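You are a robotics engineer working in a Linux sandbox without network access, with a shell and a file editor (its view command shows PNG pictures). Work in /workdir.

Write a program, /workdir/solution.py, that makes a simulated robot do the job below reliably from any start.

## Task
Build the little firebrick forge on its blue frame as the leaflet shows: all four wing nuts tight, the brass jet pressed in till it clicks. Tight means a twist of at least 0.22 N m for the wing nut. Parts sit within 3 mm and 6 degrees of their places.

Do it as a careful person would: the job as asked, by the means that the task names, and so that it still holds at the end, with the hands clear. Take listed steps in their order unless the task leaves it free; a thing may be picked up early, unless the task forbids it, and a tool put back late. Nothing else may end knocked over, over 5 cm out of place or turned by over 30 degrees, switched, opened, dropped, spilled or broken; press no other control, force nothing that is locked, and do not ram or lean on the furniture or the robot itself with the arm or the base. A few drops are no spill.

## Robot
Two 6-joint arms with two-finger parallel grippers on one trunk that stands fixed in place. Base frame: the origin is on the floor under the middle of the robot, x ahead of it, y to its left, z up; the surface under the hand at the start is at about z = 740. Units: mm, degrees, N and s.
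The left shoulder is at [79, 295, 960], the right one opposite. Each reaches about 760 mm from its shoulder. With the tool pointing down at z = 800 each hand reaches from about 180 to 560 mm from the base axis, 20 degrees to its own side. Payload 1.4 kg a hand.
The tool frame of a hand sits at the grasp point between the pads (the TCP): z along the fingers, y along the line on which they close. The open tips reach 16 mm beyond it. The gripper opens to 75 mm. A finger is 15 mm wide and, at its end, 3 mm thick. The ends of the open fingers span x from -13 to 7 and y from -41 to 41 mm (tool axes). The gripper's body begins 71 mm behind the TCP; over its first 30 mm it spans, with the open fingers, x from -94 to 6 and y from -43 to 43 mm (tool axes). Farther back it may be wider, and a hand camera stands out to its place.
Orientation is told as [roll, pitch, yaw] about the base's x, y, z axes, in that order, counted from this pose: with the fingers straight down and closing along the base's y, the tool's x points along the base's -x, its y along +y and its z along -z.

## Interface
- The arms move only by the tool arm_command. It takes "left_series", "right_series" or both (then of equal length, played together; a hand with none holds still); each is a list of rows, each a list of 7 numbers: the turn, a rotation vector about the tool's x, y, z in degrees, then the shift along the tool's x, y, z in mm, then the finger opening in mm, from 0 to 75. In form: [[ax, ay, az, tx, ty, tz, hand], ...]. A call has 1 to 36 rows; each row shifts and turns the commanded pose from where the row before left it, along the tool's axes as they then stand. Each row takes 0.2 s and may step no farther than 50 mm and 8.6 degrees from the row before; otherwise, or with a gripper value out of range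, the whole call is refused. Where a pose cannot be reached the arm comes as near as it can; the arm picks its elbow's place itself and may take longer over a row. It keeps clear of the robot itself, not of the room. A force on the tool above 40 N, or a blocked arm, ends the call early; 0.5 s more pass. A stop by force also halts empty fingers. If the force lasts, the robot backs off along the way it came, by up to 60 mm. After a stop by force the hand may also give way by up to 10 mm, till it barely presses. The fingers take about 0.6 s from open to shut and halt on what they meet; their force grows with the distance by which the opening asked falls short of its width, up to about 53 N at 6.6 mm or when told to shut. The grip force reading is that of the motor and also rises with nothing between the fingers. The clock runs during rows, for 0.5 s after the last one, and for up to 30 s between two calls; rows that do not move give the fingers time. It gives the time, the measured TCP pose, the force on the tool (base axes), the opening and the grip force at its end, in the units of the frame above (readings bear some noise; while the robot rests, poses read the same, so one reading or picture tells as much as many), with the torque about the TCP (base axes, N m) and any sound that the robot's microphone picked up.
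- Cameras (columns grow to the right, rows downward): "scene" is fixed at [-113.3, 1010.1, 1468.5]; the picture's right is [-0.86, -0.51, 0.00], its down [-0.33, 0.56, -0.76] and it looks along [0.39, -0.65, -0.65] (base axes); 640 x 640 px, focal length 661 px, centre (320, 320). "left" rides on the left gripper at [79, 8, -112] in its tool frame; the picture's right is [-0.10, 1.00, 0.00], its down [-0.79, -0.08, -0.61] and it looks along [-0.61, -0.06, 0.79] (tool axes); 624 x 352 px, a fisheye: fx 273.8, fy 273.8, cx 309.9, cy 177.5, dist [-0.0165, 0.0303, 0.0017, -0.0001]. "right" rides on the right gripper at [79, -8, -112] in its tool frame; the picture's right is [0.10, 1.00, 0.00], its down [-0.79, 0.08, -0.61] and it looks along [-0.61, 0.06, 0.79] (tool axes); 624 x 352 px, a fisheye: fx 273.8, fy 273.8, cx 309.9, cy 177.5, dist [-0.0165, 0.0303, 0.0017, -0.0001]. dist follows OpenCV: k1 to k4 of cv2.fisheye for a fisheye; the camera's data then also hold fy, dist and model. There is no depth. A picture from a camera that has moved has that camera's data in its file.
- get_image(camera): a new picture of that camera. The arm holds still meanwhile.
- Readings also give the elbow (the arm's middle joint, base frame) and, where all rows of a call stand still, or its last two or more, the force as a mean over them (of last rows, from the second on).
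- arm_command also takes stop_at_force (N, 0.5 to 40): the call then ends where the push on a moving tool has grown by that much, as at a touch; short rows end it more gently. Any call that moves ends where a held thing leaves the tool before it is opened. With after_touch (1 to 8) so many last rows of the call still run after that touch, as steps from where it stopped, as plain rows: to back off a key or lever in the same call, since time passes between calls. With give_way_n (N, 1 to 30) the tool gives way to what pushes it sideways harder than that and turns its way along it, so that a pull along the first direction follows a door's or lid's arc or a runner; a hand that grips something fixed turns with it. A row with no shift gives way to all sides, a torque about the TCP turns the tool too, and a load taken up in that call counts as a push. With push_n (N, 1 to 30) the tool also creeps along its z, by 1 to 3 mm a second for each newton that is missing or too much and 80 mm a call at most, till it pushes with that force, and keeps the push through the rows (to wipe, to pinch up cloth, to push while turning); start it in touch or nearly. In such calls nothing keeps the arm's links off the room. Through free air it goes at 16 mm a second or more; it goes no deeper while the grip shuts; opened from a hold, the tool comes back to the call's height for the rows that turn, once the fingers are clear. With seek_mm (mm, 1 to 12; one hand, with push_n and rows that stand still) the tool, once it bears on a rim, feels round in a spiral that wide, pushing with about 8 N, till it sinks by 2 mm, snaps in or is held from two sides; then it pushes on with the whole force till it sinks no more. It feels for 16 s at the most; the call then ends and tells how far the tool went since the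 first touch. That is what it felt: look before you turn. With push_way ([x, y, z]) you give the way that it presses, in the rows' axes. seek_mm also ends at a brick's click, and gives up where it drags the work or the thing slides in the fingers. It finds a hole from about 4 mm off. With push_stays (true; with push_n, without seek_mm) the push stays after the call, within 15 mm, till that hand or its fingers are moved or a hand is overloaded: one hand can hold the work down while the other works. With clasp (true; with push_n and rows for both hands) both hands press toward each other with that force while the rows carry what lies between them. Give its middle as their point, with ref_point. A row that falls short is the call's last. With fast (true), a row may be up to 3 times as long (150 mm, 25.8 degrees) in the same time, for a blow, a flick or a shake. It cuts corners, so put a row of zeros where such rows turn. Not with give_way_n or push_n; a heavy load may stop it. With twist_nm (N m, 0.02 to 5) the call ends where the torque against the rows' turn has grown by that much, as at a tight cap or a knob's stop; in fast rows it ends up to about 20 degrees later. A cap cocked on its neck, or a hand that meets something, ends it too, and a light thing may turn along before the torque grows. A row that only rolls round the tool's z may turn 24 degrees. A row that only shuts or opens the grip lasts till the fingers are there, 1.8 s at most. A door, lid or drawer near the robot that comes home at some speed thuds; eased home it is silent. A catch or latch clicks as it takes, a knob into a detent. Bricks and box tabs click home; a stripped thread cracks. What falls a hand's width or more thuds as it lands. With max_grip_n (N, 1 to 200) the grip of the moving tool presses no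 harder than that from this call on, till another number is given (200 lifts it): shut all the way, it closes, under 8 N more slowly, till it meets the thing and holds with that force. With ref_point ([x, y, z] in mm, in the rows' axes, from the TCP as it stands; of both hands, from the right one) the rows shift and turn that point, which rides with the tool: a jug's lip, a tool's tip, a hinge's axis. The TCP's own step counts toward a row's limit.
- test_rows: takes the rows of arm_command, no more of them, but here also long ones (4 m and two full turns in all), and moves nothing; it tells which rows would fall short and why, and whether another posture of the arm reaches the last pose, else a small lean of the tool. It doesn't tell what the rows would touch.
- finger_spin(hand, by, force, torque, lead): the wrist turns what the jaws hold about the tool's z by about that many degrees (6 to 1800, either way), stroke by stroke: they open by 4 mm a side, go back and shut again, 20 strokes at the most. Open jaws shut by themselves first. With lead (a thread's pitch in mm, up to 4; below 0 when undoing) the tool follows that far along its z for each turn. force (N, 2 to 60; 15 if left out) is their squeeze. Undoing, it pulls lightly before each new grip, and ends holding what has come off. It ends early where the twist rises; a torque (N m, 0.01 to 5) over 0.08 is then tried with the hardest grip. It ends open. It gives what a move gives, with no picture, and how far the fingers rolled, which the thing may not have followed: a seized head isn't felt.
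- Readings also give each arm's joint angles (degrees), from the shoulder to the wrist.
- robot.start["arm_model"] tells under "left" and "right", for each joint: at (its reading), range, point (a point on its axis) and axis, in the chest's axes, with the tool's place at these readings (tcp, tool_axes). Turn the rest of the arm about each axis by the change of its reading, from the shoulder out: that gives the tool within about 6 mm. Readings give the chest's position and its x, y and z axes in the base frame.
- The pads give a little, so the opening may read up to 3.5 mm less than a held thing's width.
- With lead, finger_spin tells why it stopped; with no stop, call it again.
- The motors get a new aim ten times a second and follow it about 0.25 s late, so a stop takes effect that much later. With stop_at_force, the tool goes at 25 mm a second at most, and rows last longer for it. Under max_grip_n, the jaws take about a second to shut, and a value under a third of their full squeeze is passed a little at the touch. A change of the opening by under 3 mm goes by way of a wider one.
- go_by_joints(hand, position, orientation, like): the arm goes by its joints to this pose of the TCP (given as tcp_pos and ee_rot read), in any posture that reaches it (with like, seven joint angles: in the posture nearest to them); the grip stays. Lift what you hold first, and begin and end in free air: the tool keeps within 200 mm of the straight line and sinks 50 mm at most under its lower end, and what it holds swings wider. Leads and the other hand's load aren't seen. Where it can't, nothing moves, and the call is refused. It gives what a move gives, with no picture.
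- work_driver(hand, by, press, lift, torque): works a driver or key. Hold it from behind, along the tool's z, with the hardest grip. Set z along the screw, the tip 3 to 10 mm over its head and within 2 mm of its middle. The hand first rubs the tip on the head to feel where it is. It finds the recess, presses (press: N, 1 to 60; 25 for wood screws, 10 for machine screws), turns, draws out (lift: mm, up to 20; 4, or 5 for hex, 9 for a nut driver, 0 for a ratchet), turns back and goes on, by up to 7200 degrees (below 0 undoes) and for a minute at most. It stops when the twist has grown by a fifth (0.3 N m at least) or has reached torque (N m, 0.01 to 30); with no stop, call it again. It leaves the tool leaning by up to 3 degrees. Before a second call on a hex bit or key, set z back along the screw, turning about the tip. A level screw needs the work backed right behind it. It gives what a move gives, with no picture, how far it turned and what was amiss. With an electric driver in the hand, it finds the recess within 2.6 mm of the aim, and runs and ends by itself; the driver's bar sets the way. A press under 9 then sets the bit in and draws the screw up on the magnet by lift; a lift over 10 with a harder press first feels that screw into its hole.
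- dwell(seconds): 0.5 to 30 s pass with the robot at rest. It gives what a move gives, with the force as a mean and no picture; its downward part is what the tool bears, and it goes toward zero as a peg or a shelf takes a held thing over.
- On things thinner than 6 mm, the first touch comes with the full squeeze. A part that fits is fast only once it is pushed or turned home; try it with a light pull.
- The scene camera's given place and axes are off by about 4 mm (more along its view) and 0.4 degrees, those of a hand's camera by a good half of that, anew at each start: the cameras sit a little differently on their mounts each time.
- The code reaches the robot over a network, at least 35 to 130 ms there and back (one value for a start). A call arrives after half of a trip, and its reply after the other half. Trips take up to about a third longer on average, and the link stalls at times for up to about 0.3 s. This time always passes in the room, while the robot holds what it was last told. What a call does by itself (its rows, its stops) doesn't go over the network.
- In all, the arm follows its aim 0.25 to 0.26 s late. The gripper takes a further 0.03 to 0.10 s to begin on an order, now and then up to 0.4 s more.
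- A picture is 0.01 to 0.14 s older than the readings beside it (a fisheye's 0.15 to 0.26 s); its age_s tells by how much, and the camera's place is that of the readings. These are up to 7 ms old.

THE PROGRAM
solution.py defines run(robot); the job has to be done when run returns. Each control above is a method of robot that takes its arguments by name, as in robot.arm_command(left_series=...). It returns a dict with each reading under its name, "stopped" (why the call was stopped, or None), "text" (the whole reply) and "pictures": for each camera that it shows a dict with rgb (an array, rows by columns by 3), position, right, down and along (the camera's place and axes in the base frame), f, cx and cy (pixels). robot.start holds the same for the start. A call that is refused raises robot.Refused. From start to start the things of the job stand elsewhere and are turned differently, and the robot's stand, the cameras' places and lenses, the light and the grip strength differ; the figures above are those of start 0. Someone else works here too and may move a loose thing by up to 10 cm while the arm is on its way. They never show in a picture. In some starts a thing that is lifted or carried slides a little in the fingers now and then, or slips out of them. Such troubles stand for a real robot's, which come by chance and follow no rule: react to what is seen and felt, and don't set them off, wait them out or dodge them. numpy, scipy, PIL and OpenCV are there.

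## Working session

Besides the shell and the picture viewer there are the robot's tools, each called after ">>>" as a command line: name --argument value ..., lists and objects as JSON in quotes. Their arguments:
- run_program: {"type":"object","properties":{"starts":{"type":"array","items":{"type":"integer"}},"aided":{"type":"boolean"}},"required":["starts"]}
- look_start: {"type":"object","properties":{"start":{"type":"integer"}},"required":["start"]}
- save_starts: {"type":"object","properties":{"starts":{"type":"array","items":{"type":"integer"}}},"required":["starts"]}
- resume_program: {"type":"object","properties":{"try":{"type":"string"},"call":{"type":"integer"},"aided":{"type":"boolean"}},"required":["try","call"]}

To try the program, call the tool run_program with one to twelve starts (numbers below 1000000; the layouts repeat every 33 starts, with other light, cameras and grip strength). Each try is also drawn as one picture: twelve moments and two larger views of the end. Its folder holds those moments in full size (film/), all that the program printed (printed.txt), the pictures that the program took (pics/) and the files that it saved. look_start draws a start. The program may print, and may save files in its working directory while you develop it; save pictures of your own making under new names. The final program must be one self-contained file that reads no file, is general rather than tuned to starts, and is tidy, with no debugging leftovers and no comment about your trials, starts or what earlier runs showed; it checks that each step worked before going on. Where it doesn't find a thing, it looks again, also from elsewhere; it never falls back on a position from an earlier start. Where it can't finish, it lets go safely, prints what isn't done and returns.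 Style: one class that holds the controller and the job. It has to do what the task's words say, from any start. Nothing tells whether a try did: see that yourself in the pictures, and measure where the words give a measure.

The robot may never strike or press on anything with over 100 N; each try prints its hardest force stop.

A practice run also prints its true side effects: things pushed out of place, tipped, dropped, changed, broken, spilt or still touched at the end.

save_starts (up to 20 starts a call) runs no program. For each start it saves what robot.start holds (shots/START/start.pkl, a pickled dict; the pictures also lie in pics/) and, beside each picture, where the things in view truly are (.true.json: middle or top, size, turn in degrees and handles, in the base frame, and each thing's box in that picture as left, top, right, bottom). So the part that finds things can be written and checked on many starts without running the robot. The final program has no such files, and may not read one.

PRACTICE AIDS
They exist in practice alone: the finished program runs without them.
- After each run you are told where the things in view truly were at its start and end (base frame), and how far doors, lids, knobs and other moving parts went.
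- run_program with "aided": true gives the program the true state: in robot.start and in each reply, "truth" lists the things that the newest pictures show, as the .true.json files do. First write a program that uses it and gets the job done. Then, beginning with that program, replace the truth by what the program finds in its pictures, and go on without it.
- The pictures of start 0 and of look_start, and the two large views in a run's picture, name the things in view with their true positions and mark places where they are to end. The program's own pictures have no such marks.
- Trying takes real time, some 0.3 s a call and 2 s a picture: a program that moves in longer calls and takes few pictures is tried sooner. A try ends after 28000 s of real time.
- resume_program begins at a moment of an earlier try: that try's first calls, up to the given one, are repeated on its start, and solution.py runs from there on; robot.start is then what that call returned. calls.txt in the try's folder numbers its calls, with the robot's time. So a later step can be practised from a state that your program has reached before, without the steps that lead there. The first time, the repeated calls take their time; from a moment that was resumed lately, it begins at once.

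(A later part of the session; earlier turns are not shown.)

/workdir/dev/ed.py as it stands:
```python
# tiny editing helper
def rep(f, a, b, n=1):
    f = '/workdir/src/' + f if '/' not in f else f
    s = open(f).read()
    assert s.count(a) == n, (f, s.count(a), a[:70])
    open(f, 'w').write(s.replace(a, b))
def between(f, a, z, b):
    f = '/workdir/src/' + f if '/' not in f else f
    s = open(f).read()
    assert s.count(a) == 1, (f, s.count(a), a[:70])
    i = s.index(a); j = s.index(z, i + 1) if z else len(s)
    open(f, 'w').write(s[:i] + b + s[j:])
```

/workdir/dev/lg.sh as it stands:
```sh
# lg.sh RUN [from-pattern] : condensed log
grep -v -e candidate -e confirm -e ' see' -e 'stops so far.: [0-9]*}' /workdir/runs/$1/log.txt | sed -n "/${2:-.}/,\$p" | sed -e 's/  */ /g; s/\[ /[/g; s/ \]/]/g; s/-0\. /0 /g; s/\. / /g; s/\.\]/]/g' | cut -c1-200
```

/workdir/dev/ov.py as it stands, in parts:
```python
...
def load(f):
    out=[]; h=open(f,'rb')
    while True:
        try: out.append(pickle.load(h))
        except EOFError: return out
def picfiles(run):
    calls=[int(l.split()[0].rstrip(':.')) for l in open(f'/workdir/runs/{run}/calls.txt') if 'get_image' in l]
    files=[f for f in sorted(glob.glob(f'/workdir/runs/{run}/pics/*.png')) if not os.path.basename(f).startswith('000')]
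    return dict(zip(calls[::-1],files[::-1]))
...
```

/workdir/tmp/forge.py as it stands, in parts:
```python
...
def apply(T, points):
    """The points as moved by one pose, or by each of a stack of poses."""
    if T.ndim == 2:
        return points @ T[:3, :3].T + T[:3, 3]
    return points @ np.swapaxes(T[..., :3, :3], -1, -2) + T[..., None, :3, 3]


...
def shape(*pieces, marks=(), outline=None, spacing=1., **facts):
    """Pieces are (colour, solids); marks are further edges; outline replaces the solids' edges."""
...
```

```bash
cd /workdir && cat > tmp/t52.py <<'E'
import sys; sys.path.insert(0,'/workdir/dev')
from ov import *
np.set_printoptions(precision=1)
for s in (42,44,45,51,52,55):
    M=load(f'/workdir/runs/039_start{s}/moves.pkl')
    out={}
    for m in M:
        c=np.array([(x,y*(m[7]/2+1.5),16.5) for x in (-4.9,6.2) for y in (1,-1)])
        z=apply(m[10],c)[:,2].min()-740
        if z<2.2: out.setdefault(m[1],[]).append(z)
    for h in out: print(s,h,np.sort(out[h])[:25])
E
python tmp/t52.py; sh dev/lg.sh 039_start45 'part 12' | sed '/part 13/q' | grep -E "PICK|PARK|SETBACK|stop |excess|then|SEARCH|LOST|BRING|heard|TURN|PUT| nut \[" | cut -c1-140 | head -44
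```

```text
42 left [2.]
44 right [1.1 1.1 1.1 1.1 1.2 1.3 1.4 1.4 1.5 1.5 1.5 1.5 1.5 1.5 1.5 1.8 1.8 2.  2.1 2.2]
44 left [1.  2.  2.1]
45 right [0.2 0.6 0.6 0.7 0.8 0.9 0.9 0.9 0.9 0.9 1.  1.  1.  1.  1.  1.  1.  1.1 1.1 1.1 1.1 1.1 1.1 1.1 1.1]
52 right [1.2 1.3 1.4 1.6 1.7 1.9 2.  2.  2.1 2.2]
52 left [1.5 1.6 1.6 1.7 1.8 2.1]
55 right [0.3 0.4 0.7 0.7 0.7 0.7 0.7 0.8 0.8 0.8 0.8 0.8 0.9 0.9 1.1 1.6 1.6 1.8 1.9 2. ]
55 left [1.5 1.7]
[585 715] PICK nut right [498.8 -473.5 759.4] tilt 14 [0 0 3.4] [-21.7 53.7 77.5 37.1 -9.6 -46.8]
[597 730] BRING [454.5 -80.7 896.7] [30 36.5 71.1 56.9 -0.6 -4.4]
[609 744] PUT nut [1 -1.7 3.4] [-0.8 0.1 -0] 0.82
[609 744] TURN right 28.47 21 tilt 14 [29.4 42.4 61.5 74.6 14.6 85] [29.6 39.8 66 66 -11.6 -64.5]
[616 756] stop stopped in row 13 (right hand): the torque grew by the amount asked; the commanded pose is now the measured one
[622 761] nut [81.8 54.9 158.5] 0.74
[624 765] SETBACK part 12, nut the nut is not tight
[630 768] TURN right 28.48 21 tilt 14 [29.4 42.4 61.5 74.6 14.6 85] [29.6 39.8 66 66 -11.6 -64.5]
[676 876] stop stopped in row 1 (right hand): the held thing left the tool; the commanded pose is now the measured one
[693 924] stop stopped in row 22 (right hand): the torque grew by the amount asked; the commanded pose is now the measured one
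[699 936] stop stopped in row 12 (right hand): the held thing left the tool; the commanded pose is now the measured one
[713 953] nut [82.1 54.9 150.2] 0.79
[715 958] SETBACK part 12, nut the nut is not tight
[721 961] PARK nut [230 -20] 9.23
[721 961] PICK nut right [256 -182.2 759.4] tilt 14 [0 0 3.4] [32.8 16.1 144.3 22.2 13.9 102.5]
[732 974] BRING [230 -20 740] [59 28.3 125.2 11.3 7.1 16.1]
[741 984] PARK nut [230 -20] 11.09
[741 984] PICK nut right [228.3 -27 759.5] tilt 14 [0 0 3.4] [59.6 27.8 125.4 12.1 5.8 16.4]
[748 992] BRING [230 -20 740] [59.6 28.1 125.3 11.3 5.9 15]
[757 1000] PARK nut [230 -20] 11.11
[757 1000] PICK nut right [227.6 -24.9 759.5] tilt 14 [0 0 3.4] [60 28 125 12.1 5.4 15]
[770 1012] BRING [230 -20 740] [60.1 31.3 120 18.1 4.9 15.7]
[779 1021] PARK nut [230 -20] 11.10
[779 1021] PICK nut right [228.2 -24.1 759.5] tilt 14 [0 0 3.4] [60 28.1 124.7 12.3 5.5 15.5]
[791 1033] SETBACK part 12, nut the nut sits badly in the hand
[796 1036] BRING [455.2 -81.1 896.7] [29.1 36.4 71.1 59.3 -6.4 -44.5]
[806 1050] PUT nut [-0.4 -1.6 4.5] [0.6 1.4 0] 0.78
[806 1050] SETBACK part 12, nut the nut did not stay in its place
[812 1053] PICK nut right [444.7 -78.7 919.8] tilt 40 [0 0 5.6] [37.2 19 101.4 27.6 -26.9 -45.9]
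[820 1061] BRING [456.7 -80.5 896.7] [38 22 98.2 30.9 -29.4 -46.8]
[830 1071] PUT nut [-0.8 -2.9 4.2] [0.9 0.6 0] 0.77
[830 1071] TURN right 28.18 21 tilt 14 [29.4 42.3 61.4 74.7 14.6 85] [29.6 39.8 65.9 66.1 -11.6 -64.5]
[837 1086] stop stopped in row 12 (right hand): the torque grew by the amount asked; the commanded pose is now the measured one
[842 1091] nut [81.8 54.6 151.7] 0.68
[844 1095] DONE nut [-0.2 -0.4 -5.8]
```

```bash
cd /workdir && grep -E "^\[(7[0-9][0-9]|8[0-9][0-9]|9[0-6][0-9]) .* see" runs/039_start45/log.txt | grep -E "long|flat" | cut -c1-150 | head -20; python dev/ov.py 039_start45 1 3 713 741 779 798 814 842 872 880 953
```

```text
[727 970]   see frame 227 0.85 0.77 flat! 29 0.38 0.48 nut 172 0.68 0.38
[743 987]   see frame 161 0.81 0.73 ~ flat! 47 0.82 0.85 nut 149 0.82 0.78
[745 989]   see frame 150 0.84 0.76 ~ long! 73 0.56 0.13 nut 167 0.76 0.74
[968 1341]   see frame 114 0.80 0.75 ~ ~ flat! 163 0.45 0.23 ~ long! 120 0.50 0.12 nut 140 0.78 0.85
```

View /workdir/tmp/m.png

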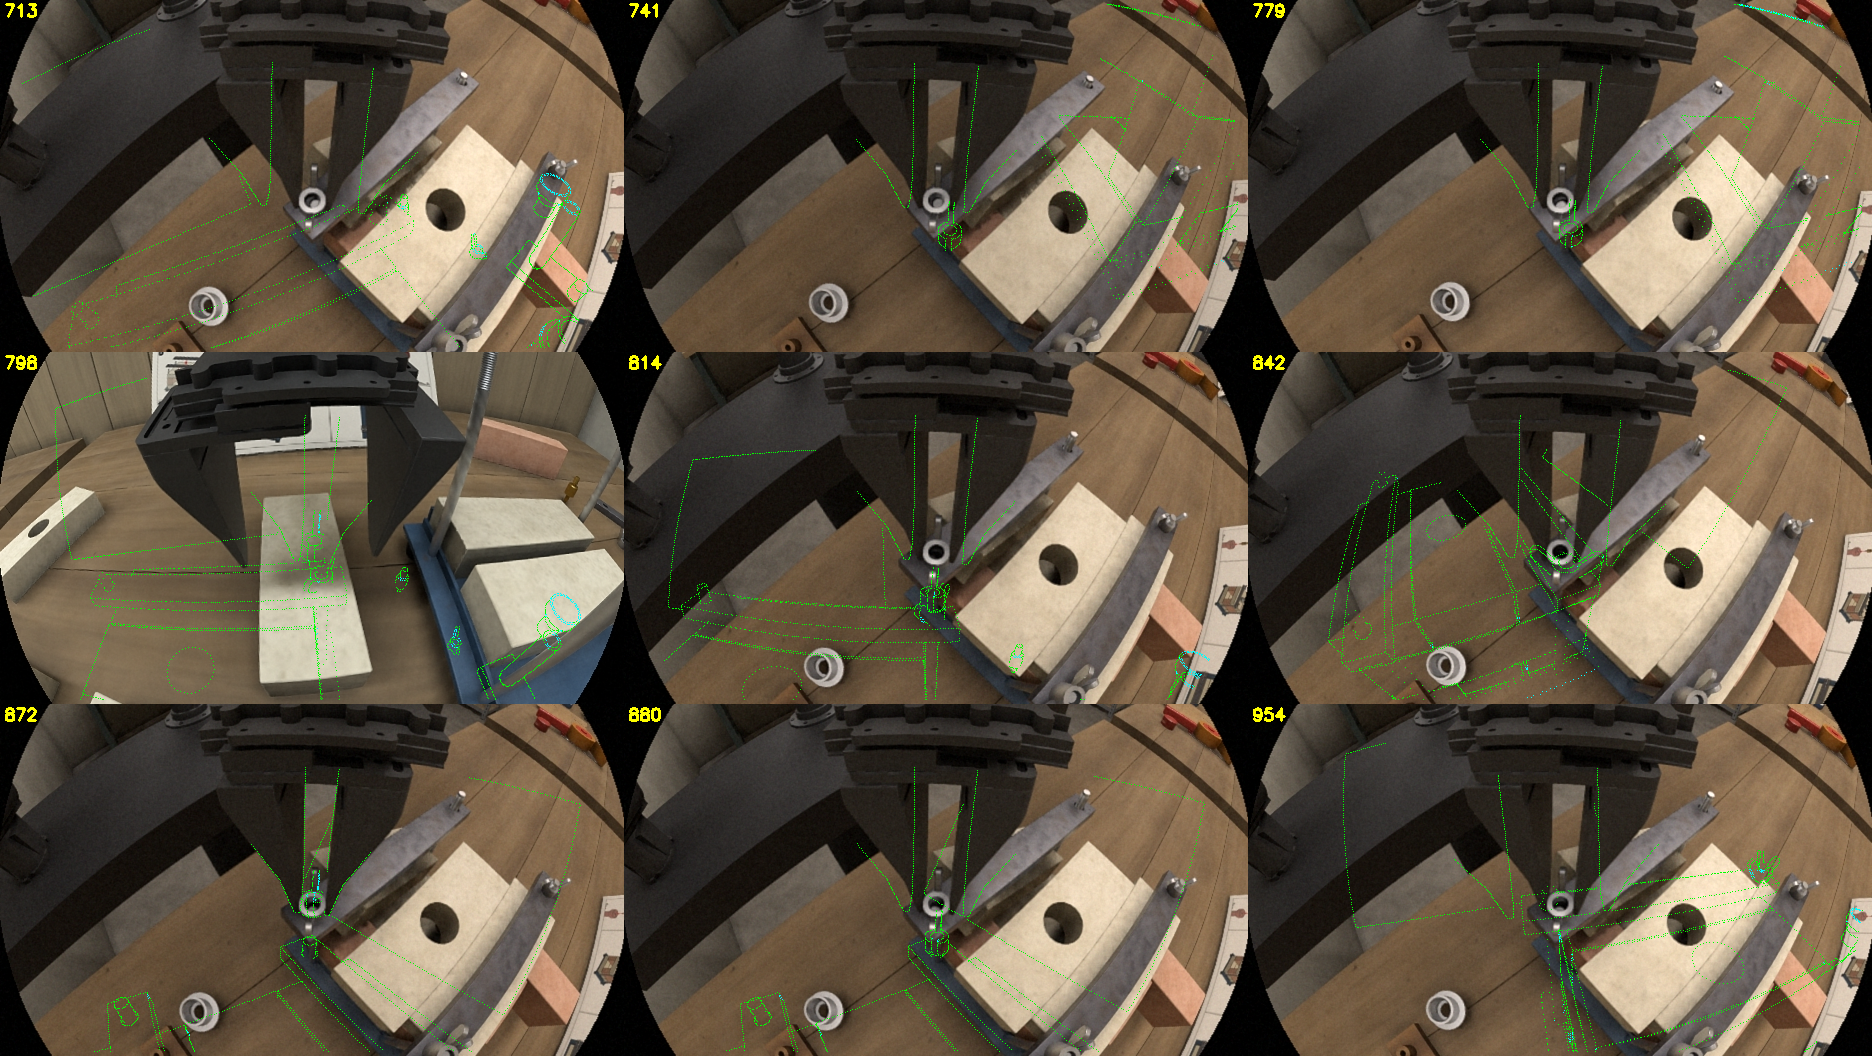

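```bash
cd /workdir && ls runs/039_start45/pics/*.png | wc -l; grep -c get_image runs/039_start45/calls.txt; ls runs/039_start45/pics | sed -n '1,12p'; ls -v runs/039_start45/pics | tail -4; du -sh runs; df -h /workdir | tail -1
python - <<'E'
import sys; sys.path.insert(0,'dev')
from ed import rep
rep('dev/ov.py',"""sorted(glob.glob(f'/workdir/runs/{run}/pics/*.png'))""","""sorted(glob.glob(f'/workdir/runs/{run}/pics/*.png'),key=lambda f:int(os.path.basename(f).split('_')[0]))""")
E
python dev/ov.py 039_start45 1 3 713 741 779 798 814 842 872 880 953
```

```text
624
621
000_left.json
000_left.png
000_right.json
000_right.png
000_scene.json
000_scene.png
002_left.json
002_left.png
003_right.json
003_right.png
006_left.json
006_left.png
1733_right.json
1733_right.png
1737_right.json
1737_right.png
2.0G	runs
/dev/vda        252G  4.1G   78G   5% /
```

View /workdir/tmp/m.png

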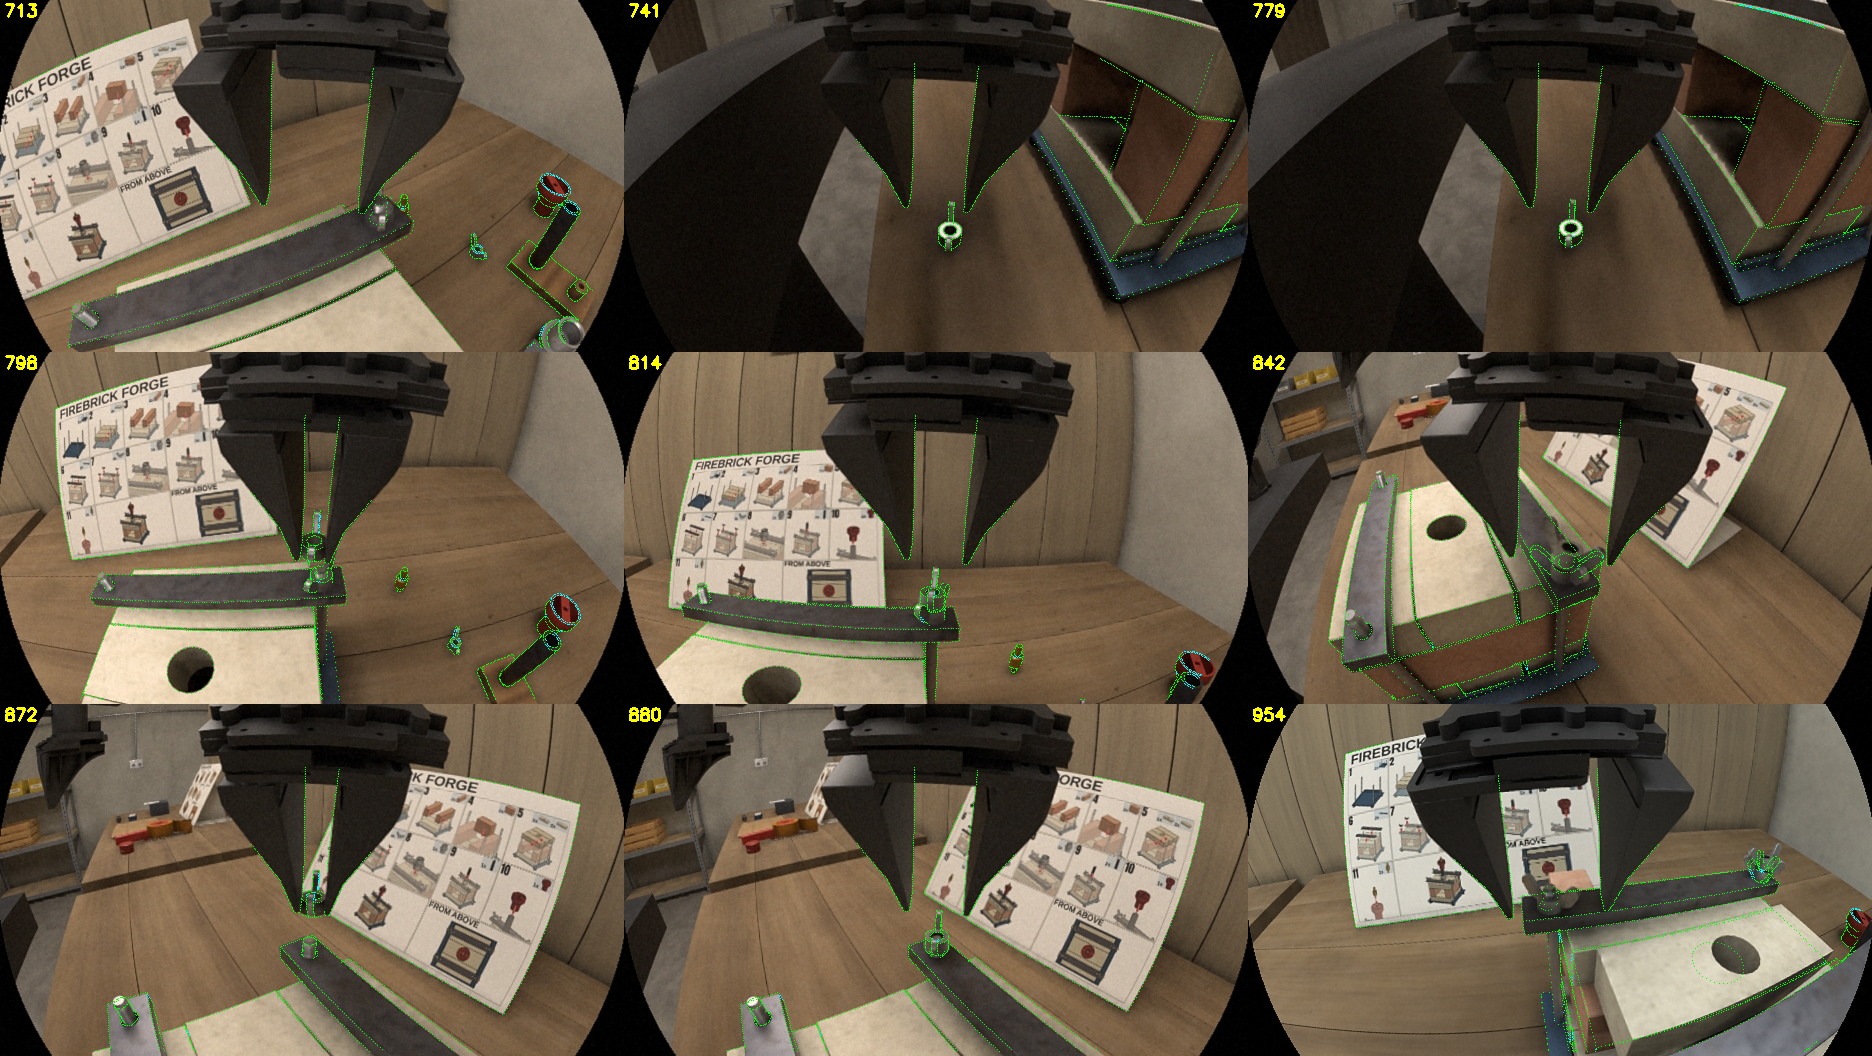

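```bash
cd /workdir && sed -n '880,892p' runs/039_start45/calls.txt; grep -E "^\[(88[0-9]|89[0-9]|9[0-4][0-9]) " runs/039_start45/log.txt | cut -c1-140; ls runs/039_start45/film; python dev/ov.py 039_start45 2 2 883 954
```

```text
880 1137.0 s get_image
881 1141.2 s arm_command
882 1144.4 s arm_command
883 1144.5 s get_image
884 1146.3 s arm_command
885 1148.1 s arm_command
886 1148.9 s go_by_joints
887 1151.4 s arm_command
888 1157.6 s arm_command
889 1158.6 s arm_command
890 1161.2 s arm_command
891 1161.9 s go_by_joints
892 1164.5 s arm_command
[880 1137]   see frame 54 0.74 0.95 nut 150 0.83 0.91
[880 1137] PUT nut [ 1.2 -0.6  2. ] [ 0.5 -0.9  0. ] 0.83
[880 1137] CHECKPOINT screw
[880 1137] TURN left 27.43 21 tilt 22 [-29.9  42.1  63.   72.   19.3  72.2] [-23.4  44.6  58.9  77.1 -23.5 -82.6]
[883 1144]   see frame 79 0.82 0.72
[888 1158]   stroke 0 20 14.10 [ 0.2  1.3  0.3  0.2  0.1 -0.7] 0.13 [ 0.8 -0.5  1.7]
[893 1170]   stroke 1 20 14.80 [ 0.2  1.4  0.2  0.3  0.3 -0.4] 0.08 [ 0.3 -0.2  1.8]
[898 1184]   stroke 2 20 14.80 [ 0.2  1.8 -0.5  0.9  0.5 -0.9] 0.17 [-0.3 -0.3  1.5]
[903 1197]   stroke 3 20 14.80 [ 0.1  1.8 -0.3  0.5 -0.2 -0.6] 0.11 [ 2.5 -0.3 -0.3]
[908 1211]   stroke 4 20 15.20 [ 0.2  1.5  0.2  0.2 -0.4 -0.5] 0.09 [ 2.3 -0.4  0.7]
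[913 1224]   stroke 5 20 14.80 [ 0.2  1.7 -0.2  0.5 -0.4 -0.8] 0.15 [ 2.  -0.3  0.4]
[918 1238]   stroke 6 20 14.80 [ 0.2  1.6 -0.1  0.4 -0.4 -0.4] 0.08 [ 2.5 -0.3  0.8]
[923 1251]   stroke 7 20 14.80 [ 0.2  1.9 -0.6  0.9  0.1 -0.6] 0.11 [ 0.4 -0.1  1.4]
[928 1265]   stroke 8 20 14.80 [ 0.2  1.6 -0.1  0.4  0.2 -0.5] 0.09 [ 0.6 -0.6  1.4]
[933 1278]   stroke 9 20 14.80 [ 0.2  1.7 -0.2  0.7  0.2 -0.7] 0.13 [-0.1 -0.3  1.6]
[938 1292]   stroke 10 20 14.40 [ 0.1  1.5  0.   0.3 -0.2 -0.3] 0.06 [ 2.8 -0.2  0.8]
[943 1305]   stroke 11 20 14.40 [ 0.3  1.3  0.4  0.2 -0.  -0.6] 0.11 [ 0.4 -0.5  2.6]
[947 1312] stop stopped in row 1 (left hand): the held thing left the tool; the commanded pose is now the measured one
[949 1315] stop stopped in row 10 (left hand): the torque grew by the amount asked; the commanded pose is now the measured one
00_0s.png
01_72s.png
02_133s.png
03_217s.png
04_333s.png
05_518s.png
06_802s.png
07_987s.png
08_1224s.png
09_1508s.png
10_1857s.png
11_2213s.png
```

View /workdir/tmp/m.png

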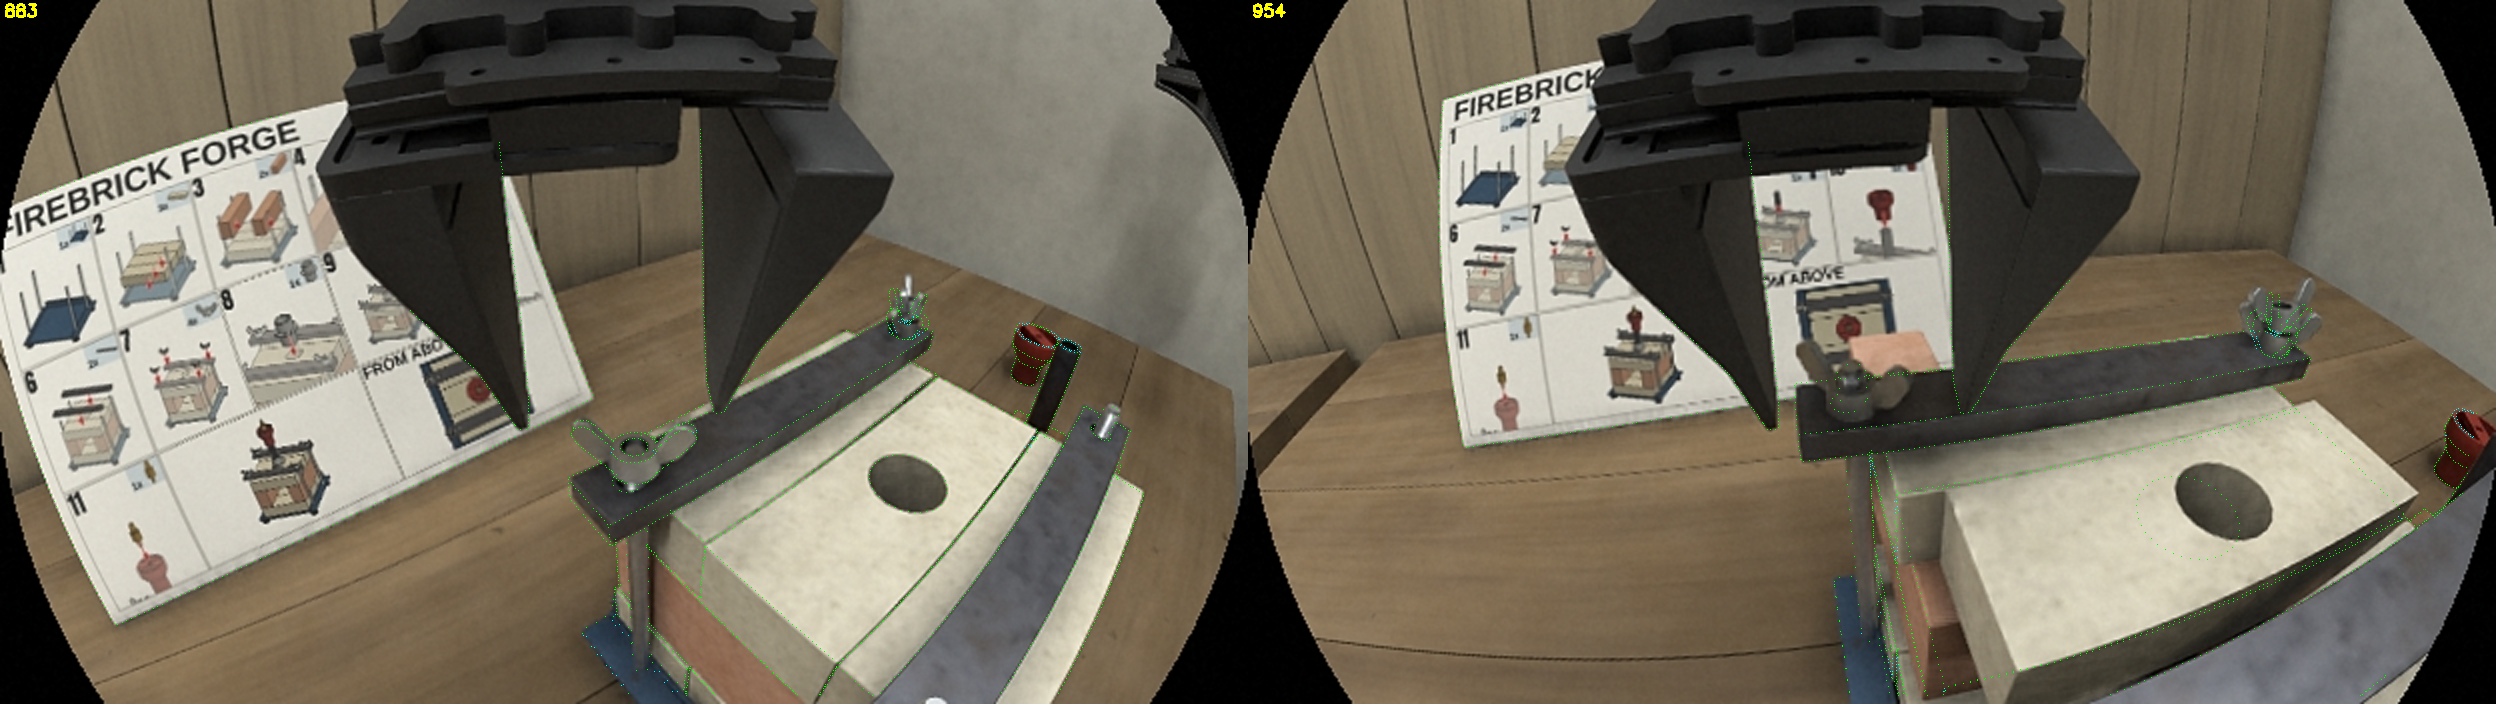

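```bash
cd /workdir && ls runs/039_start44/film | tr '\n' ' '; python - <<'E'
import cv2,glob,numpy as np
ims=[]
for r,ks in (('45',(7,8,9,11)),('44',(8,9,10,11))):
    fs=sorted(glob.glob(f'runs/039_start{r}/film/*.png'))
    row=[]
    for k in ks:
        im=cv2.imread(fs[k]); h,w=im.shape[:2]; print(im.shape,end='')
        c=im[int(h*.3):int(h*.7),int(h*.3):int(h*.7)]
        c=cv2.resize(c,(480,480),interpolation=cv2.INTER_CUBIC); cv2.putText(c,fs[k][-12:],(5,20),0,.6,(0,255,255),1); row.append(c)
    ims.append(np.hstack(row))
cv2.imwrite('tmp/m2.png',np.vstack(ims))
E
python dev/ov.py 039_start44 1 3 670 691 777 801 828 917
```

```text
00_0s.png 01_65s.png 02_99s.png 03_167s.png 04_249s.png 05_344s.png 06_477s.png 07_653s.png 08_849s.png 09_1052s.png 10_1236s.png 11_1392s.png (400, 640, 3)(400, 640, 3)(400, 640, 3)(400, 640, 3)(400, 640, 3)(400, 640, 3)(400, 640, 3)(400, 640, 3)
```

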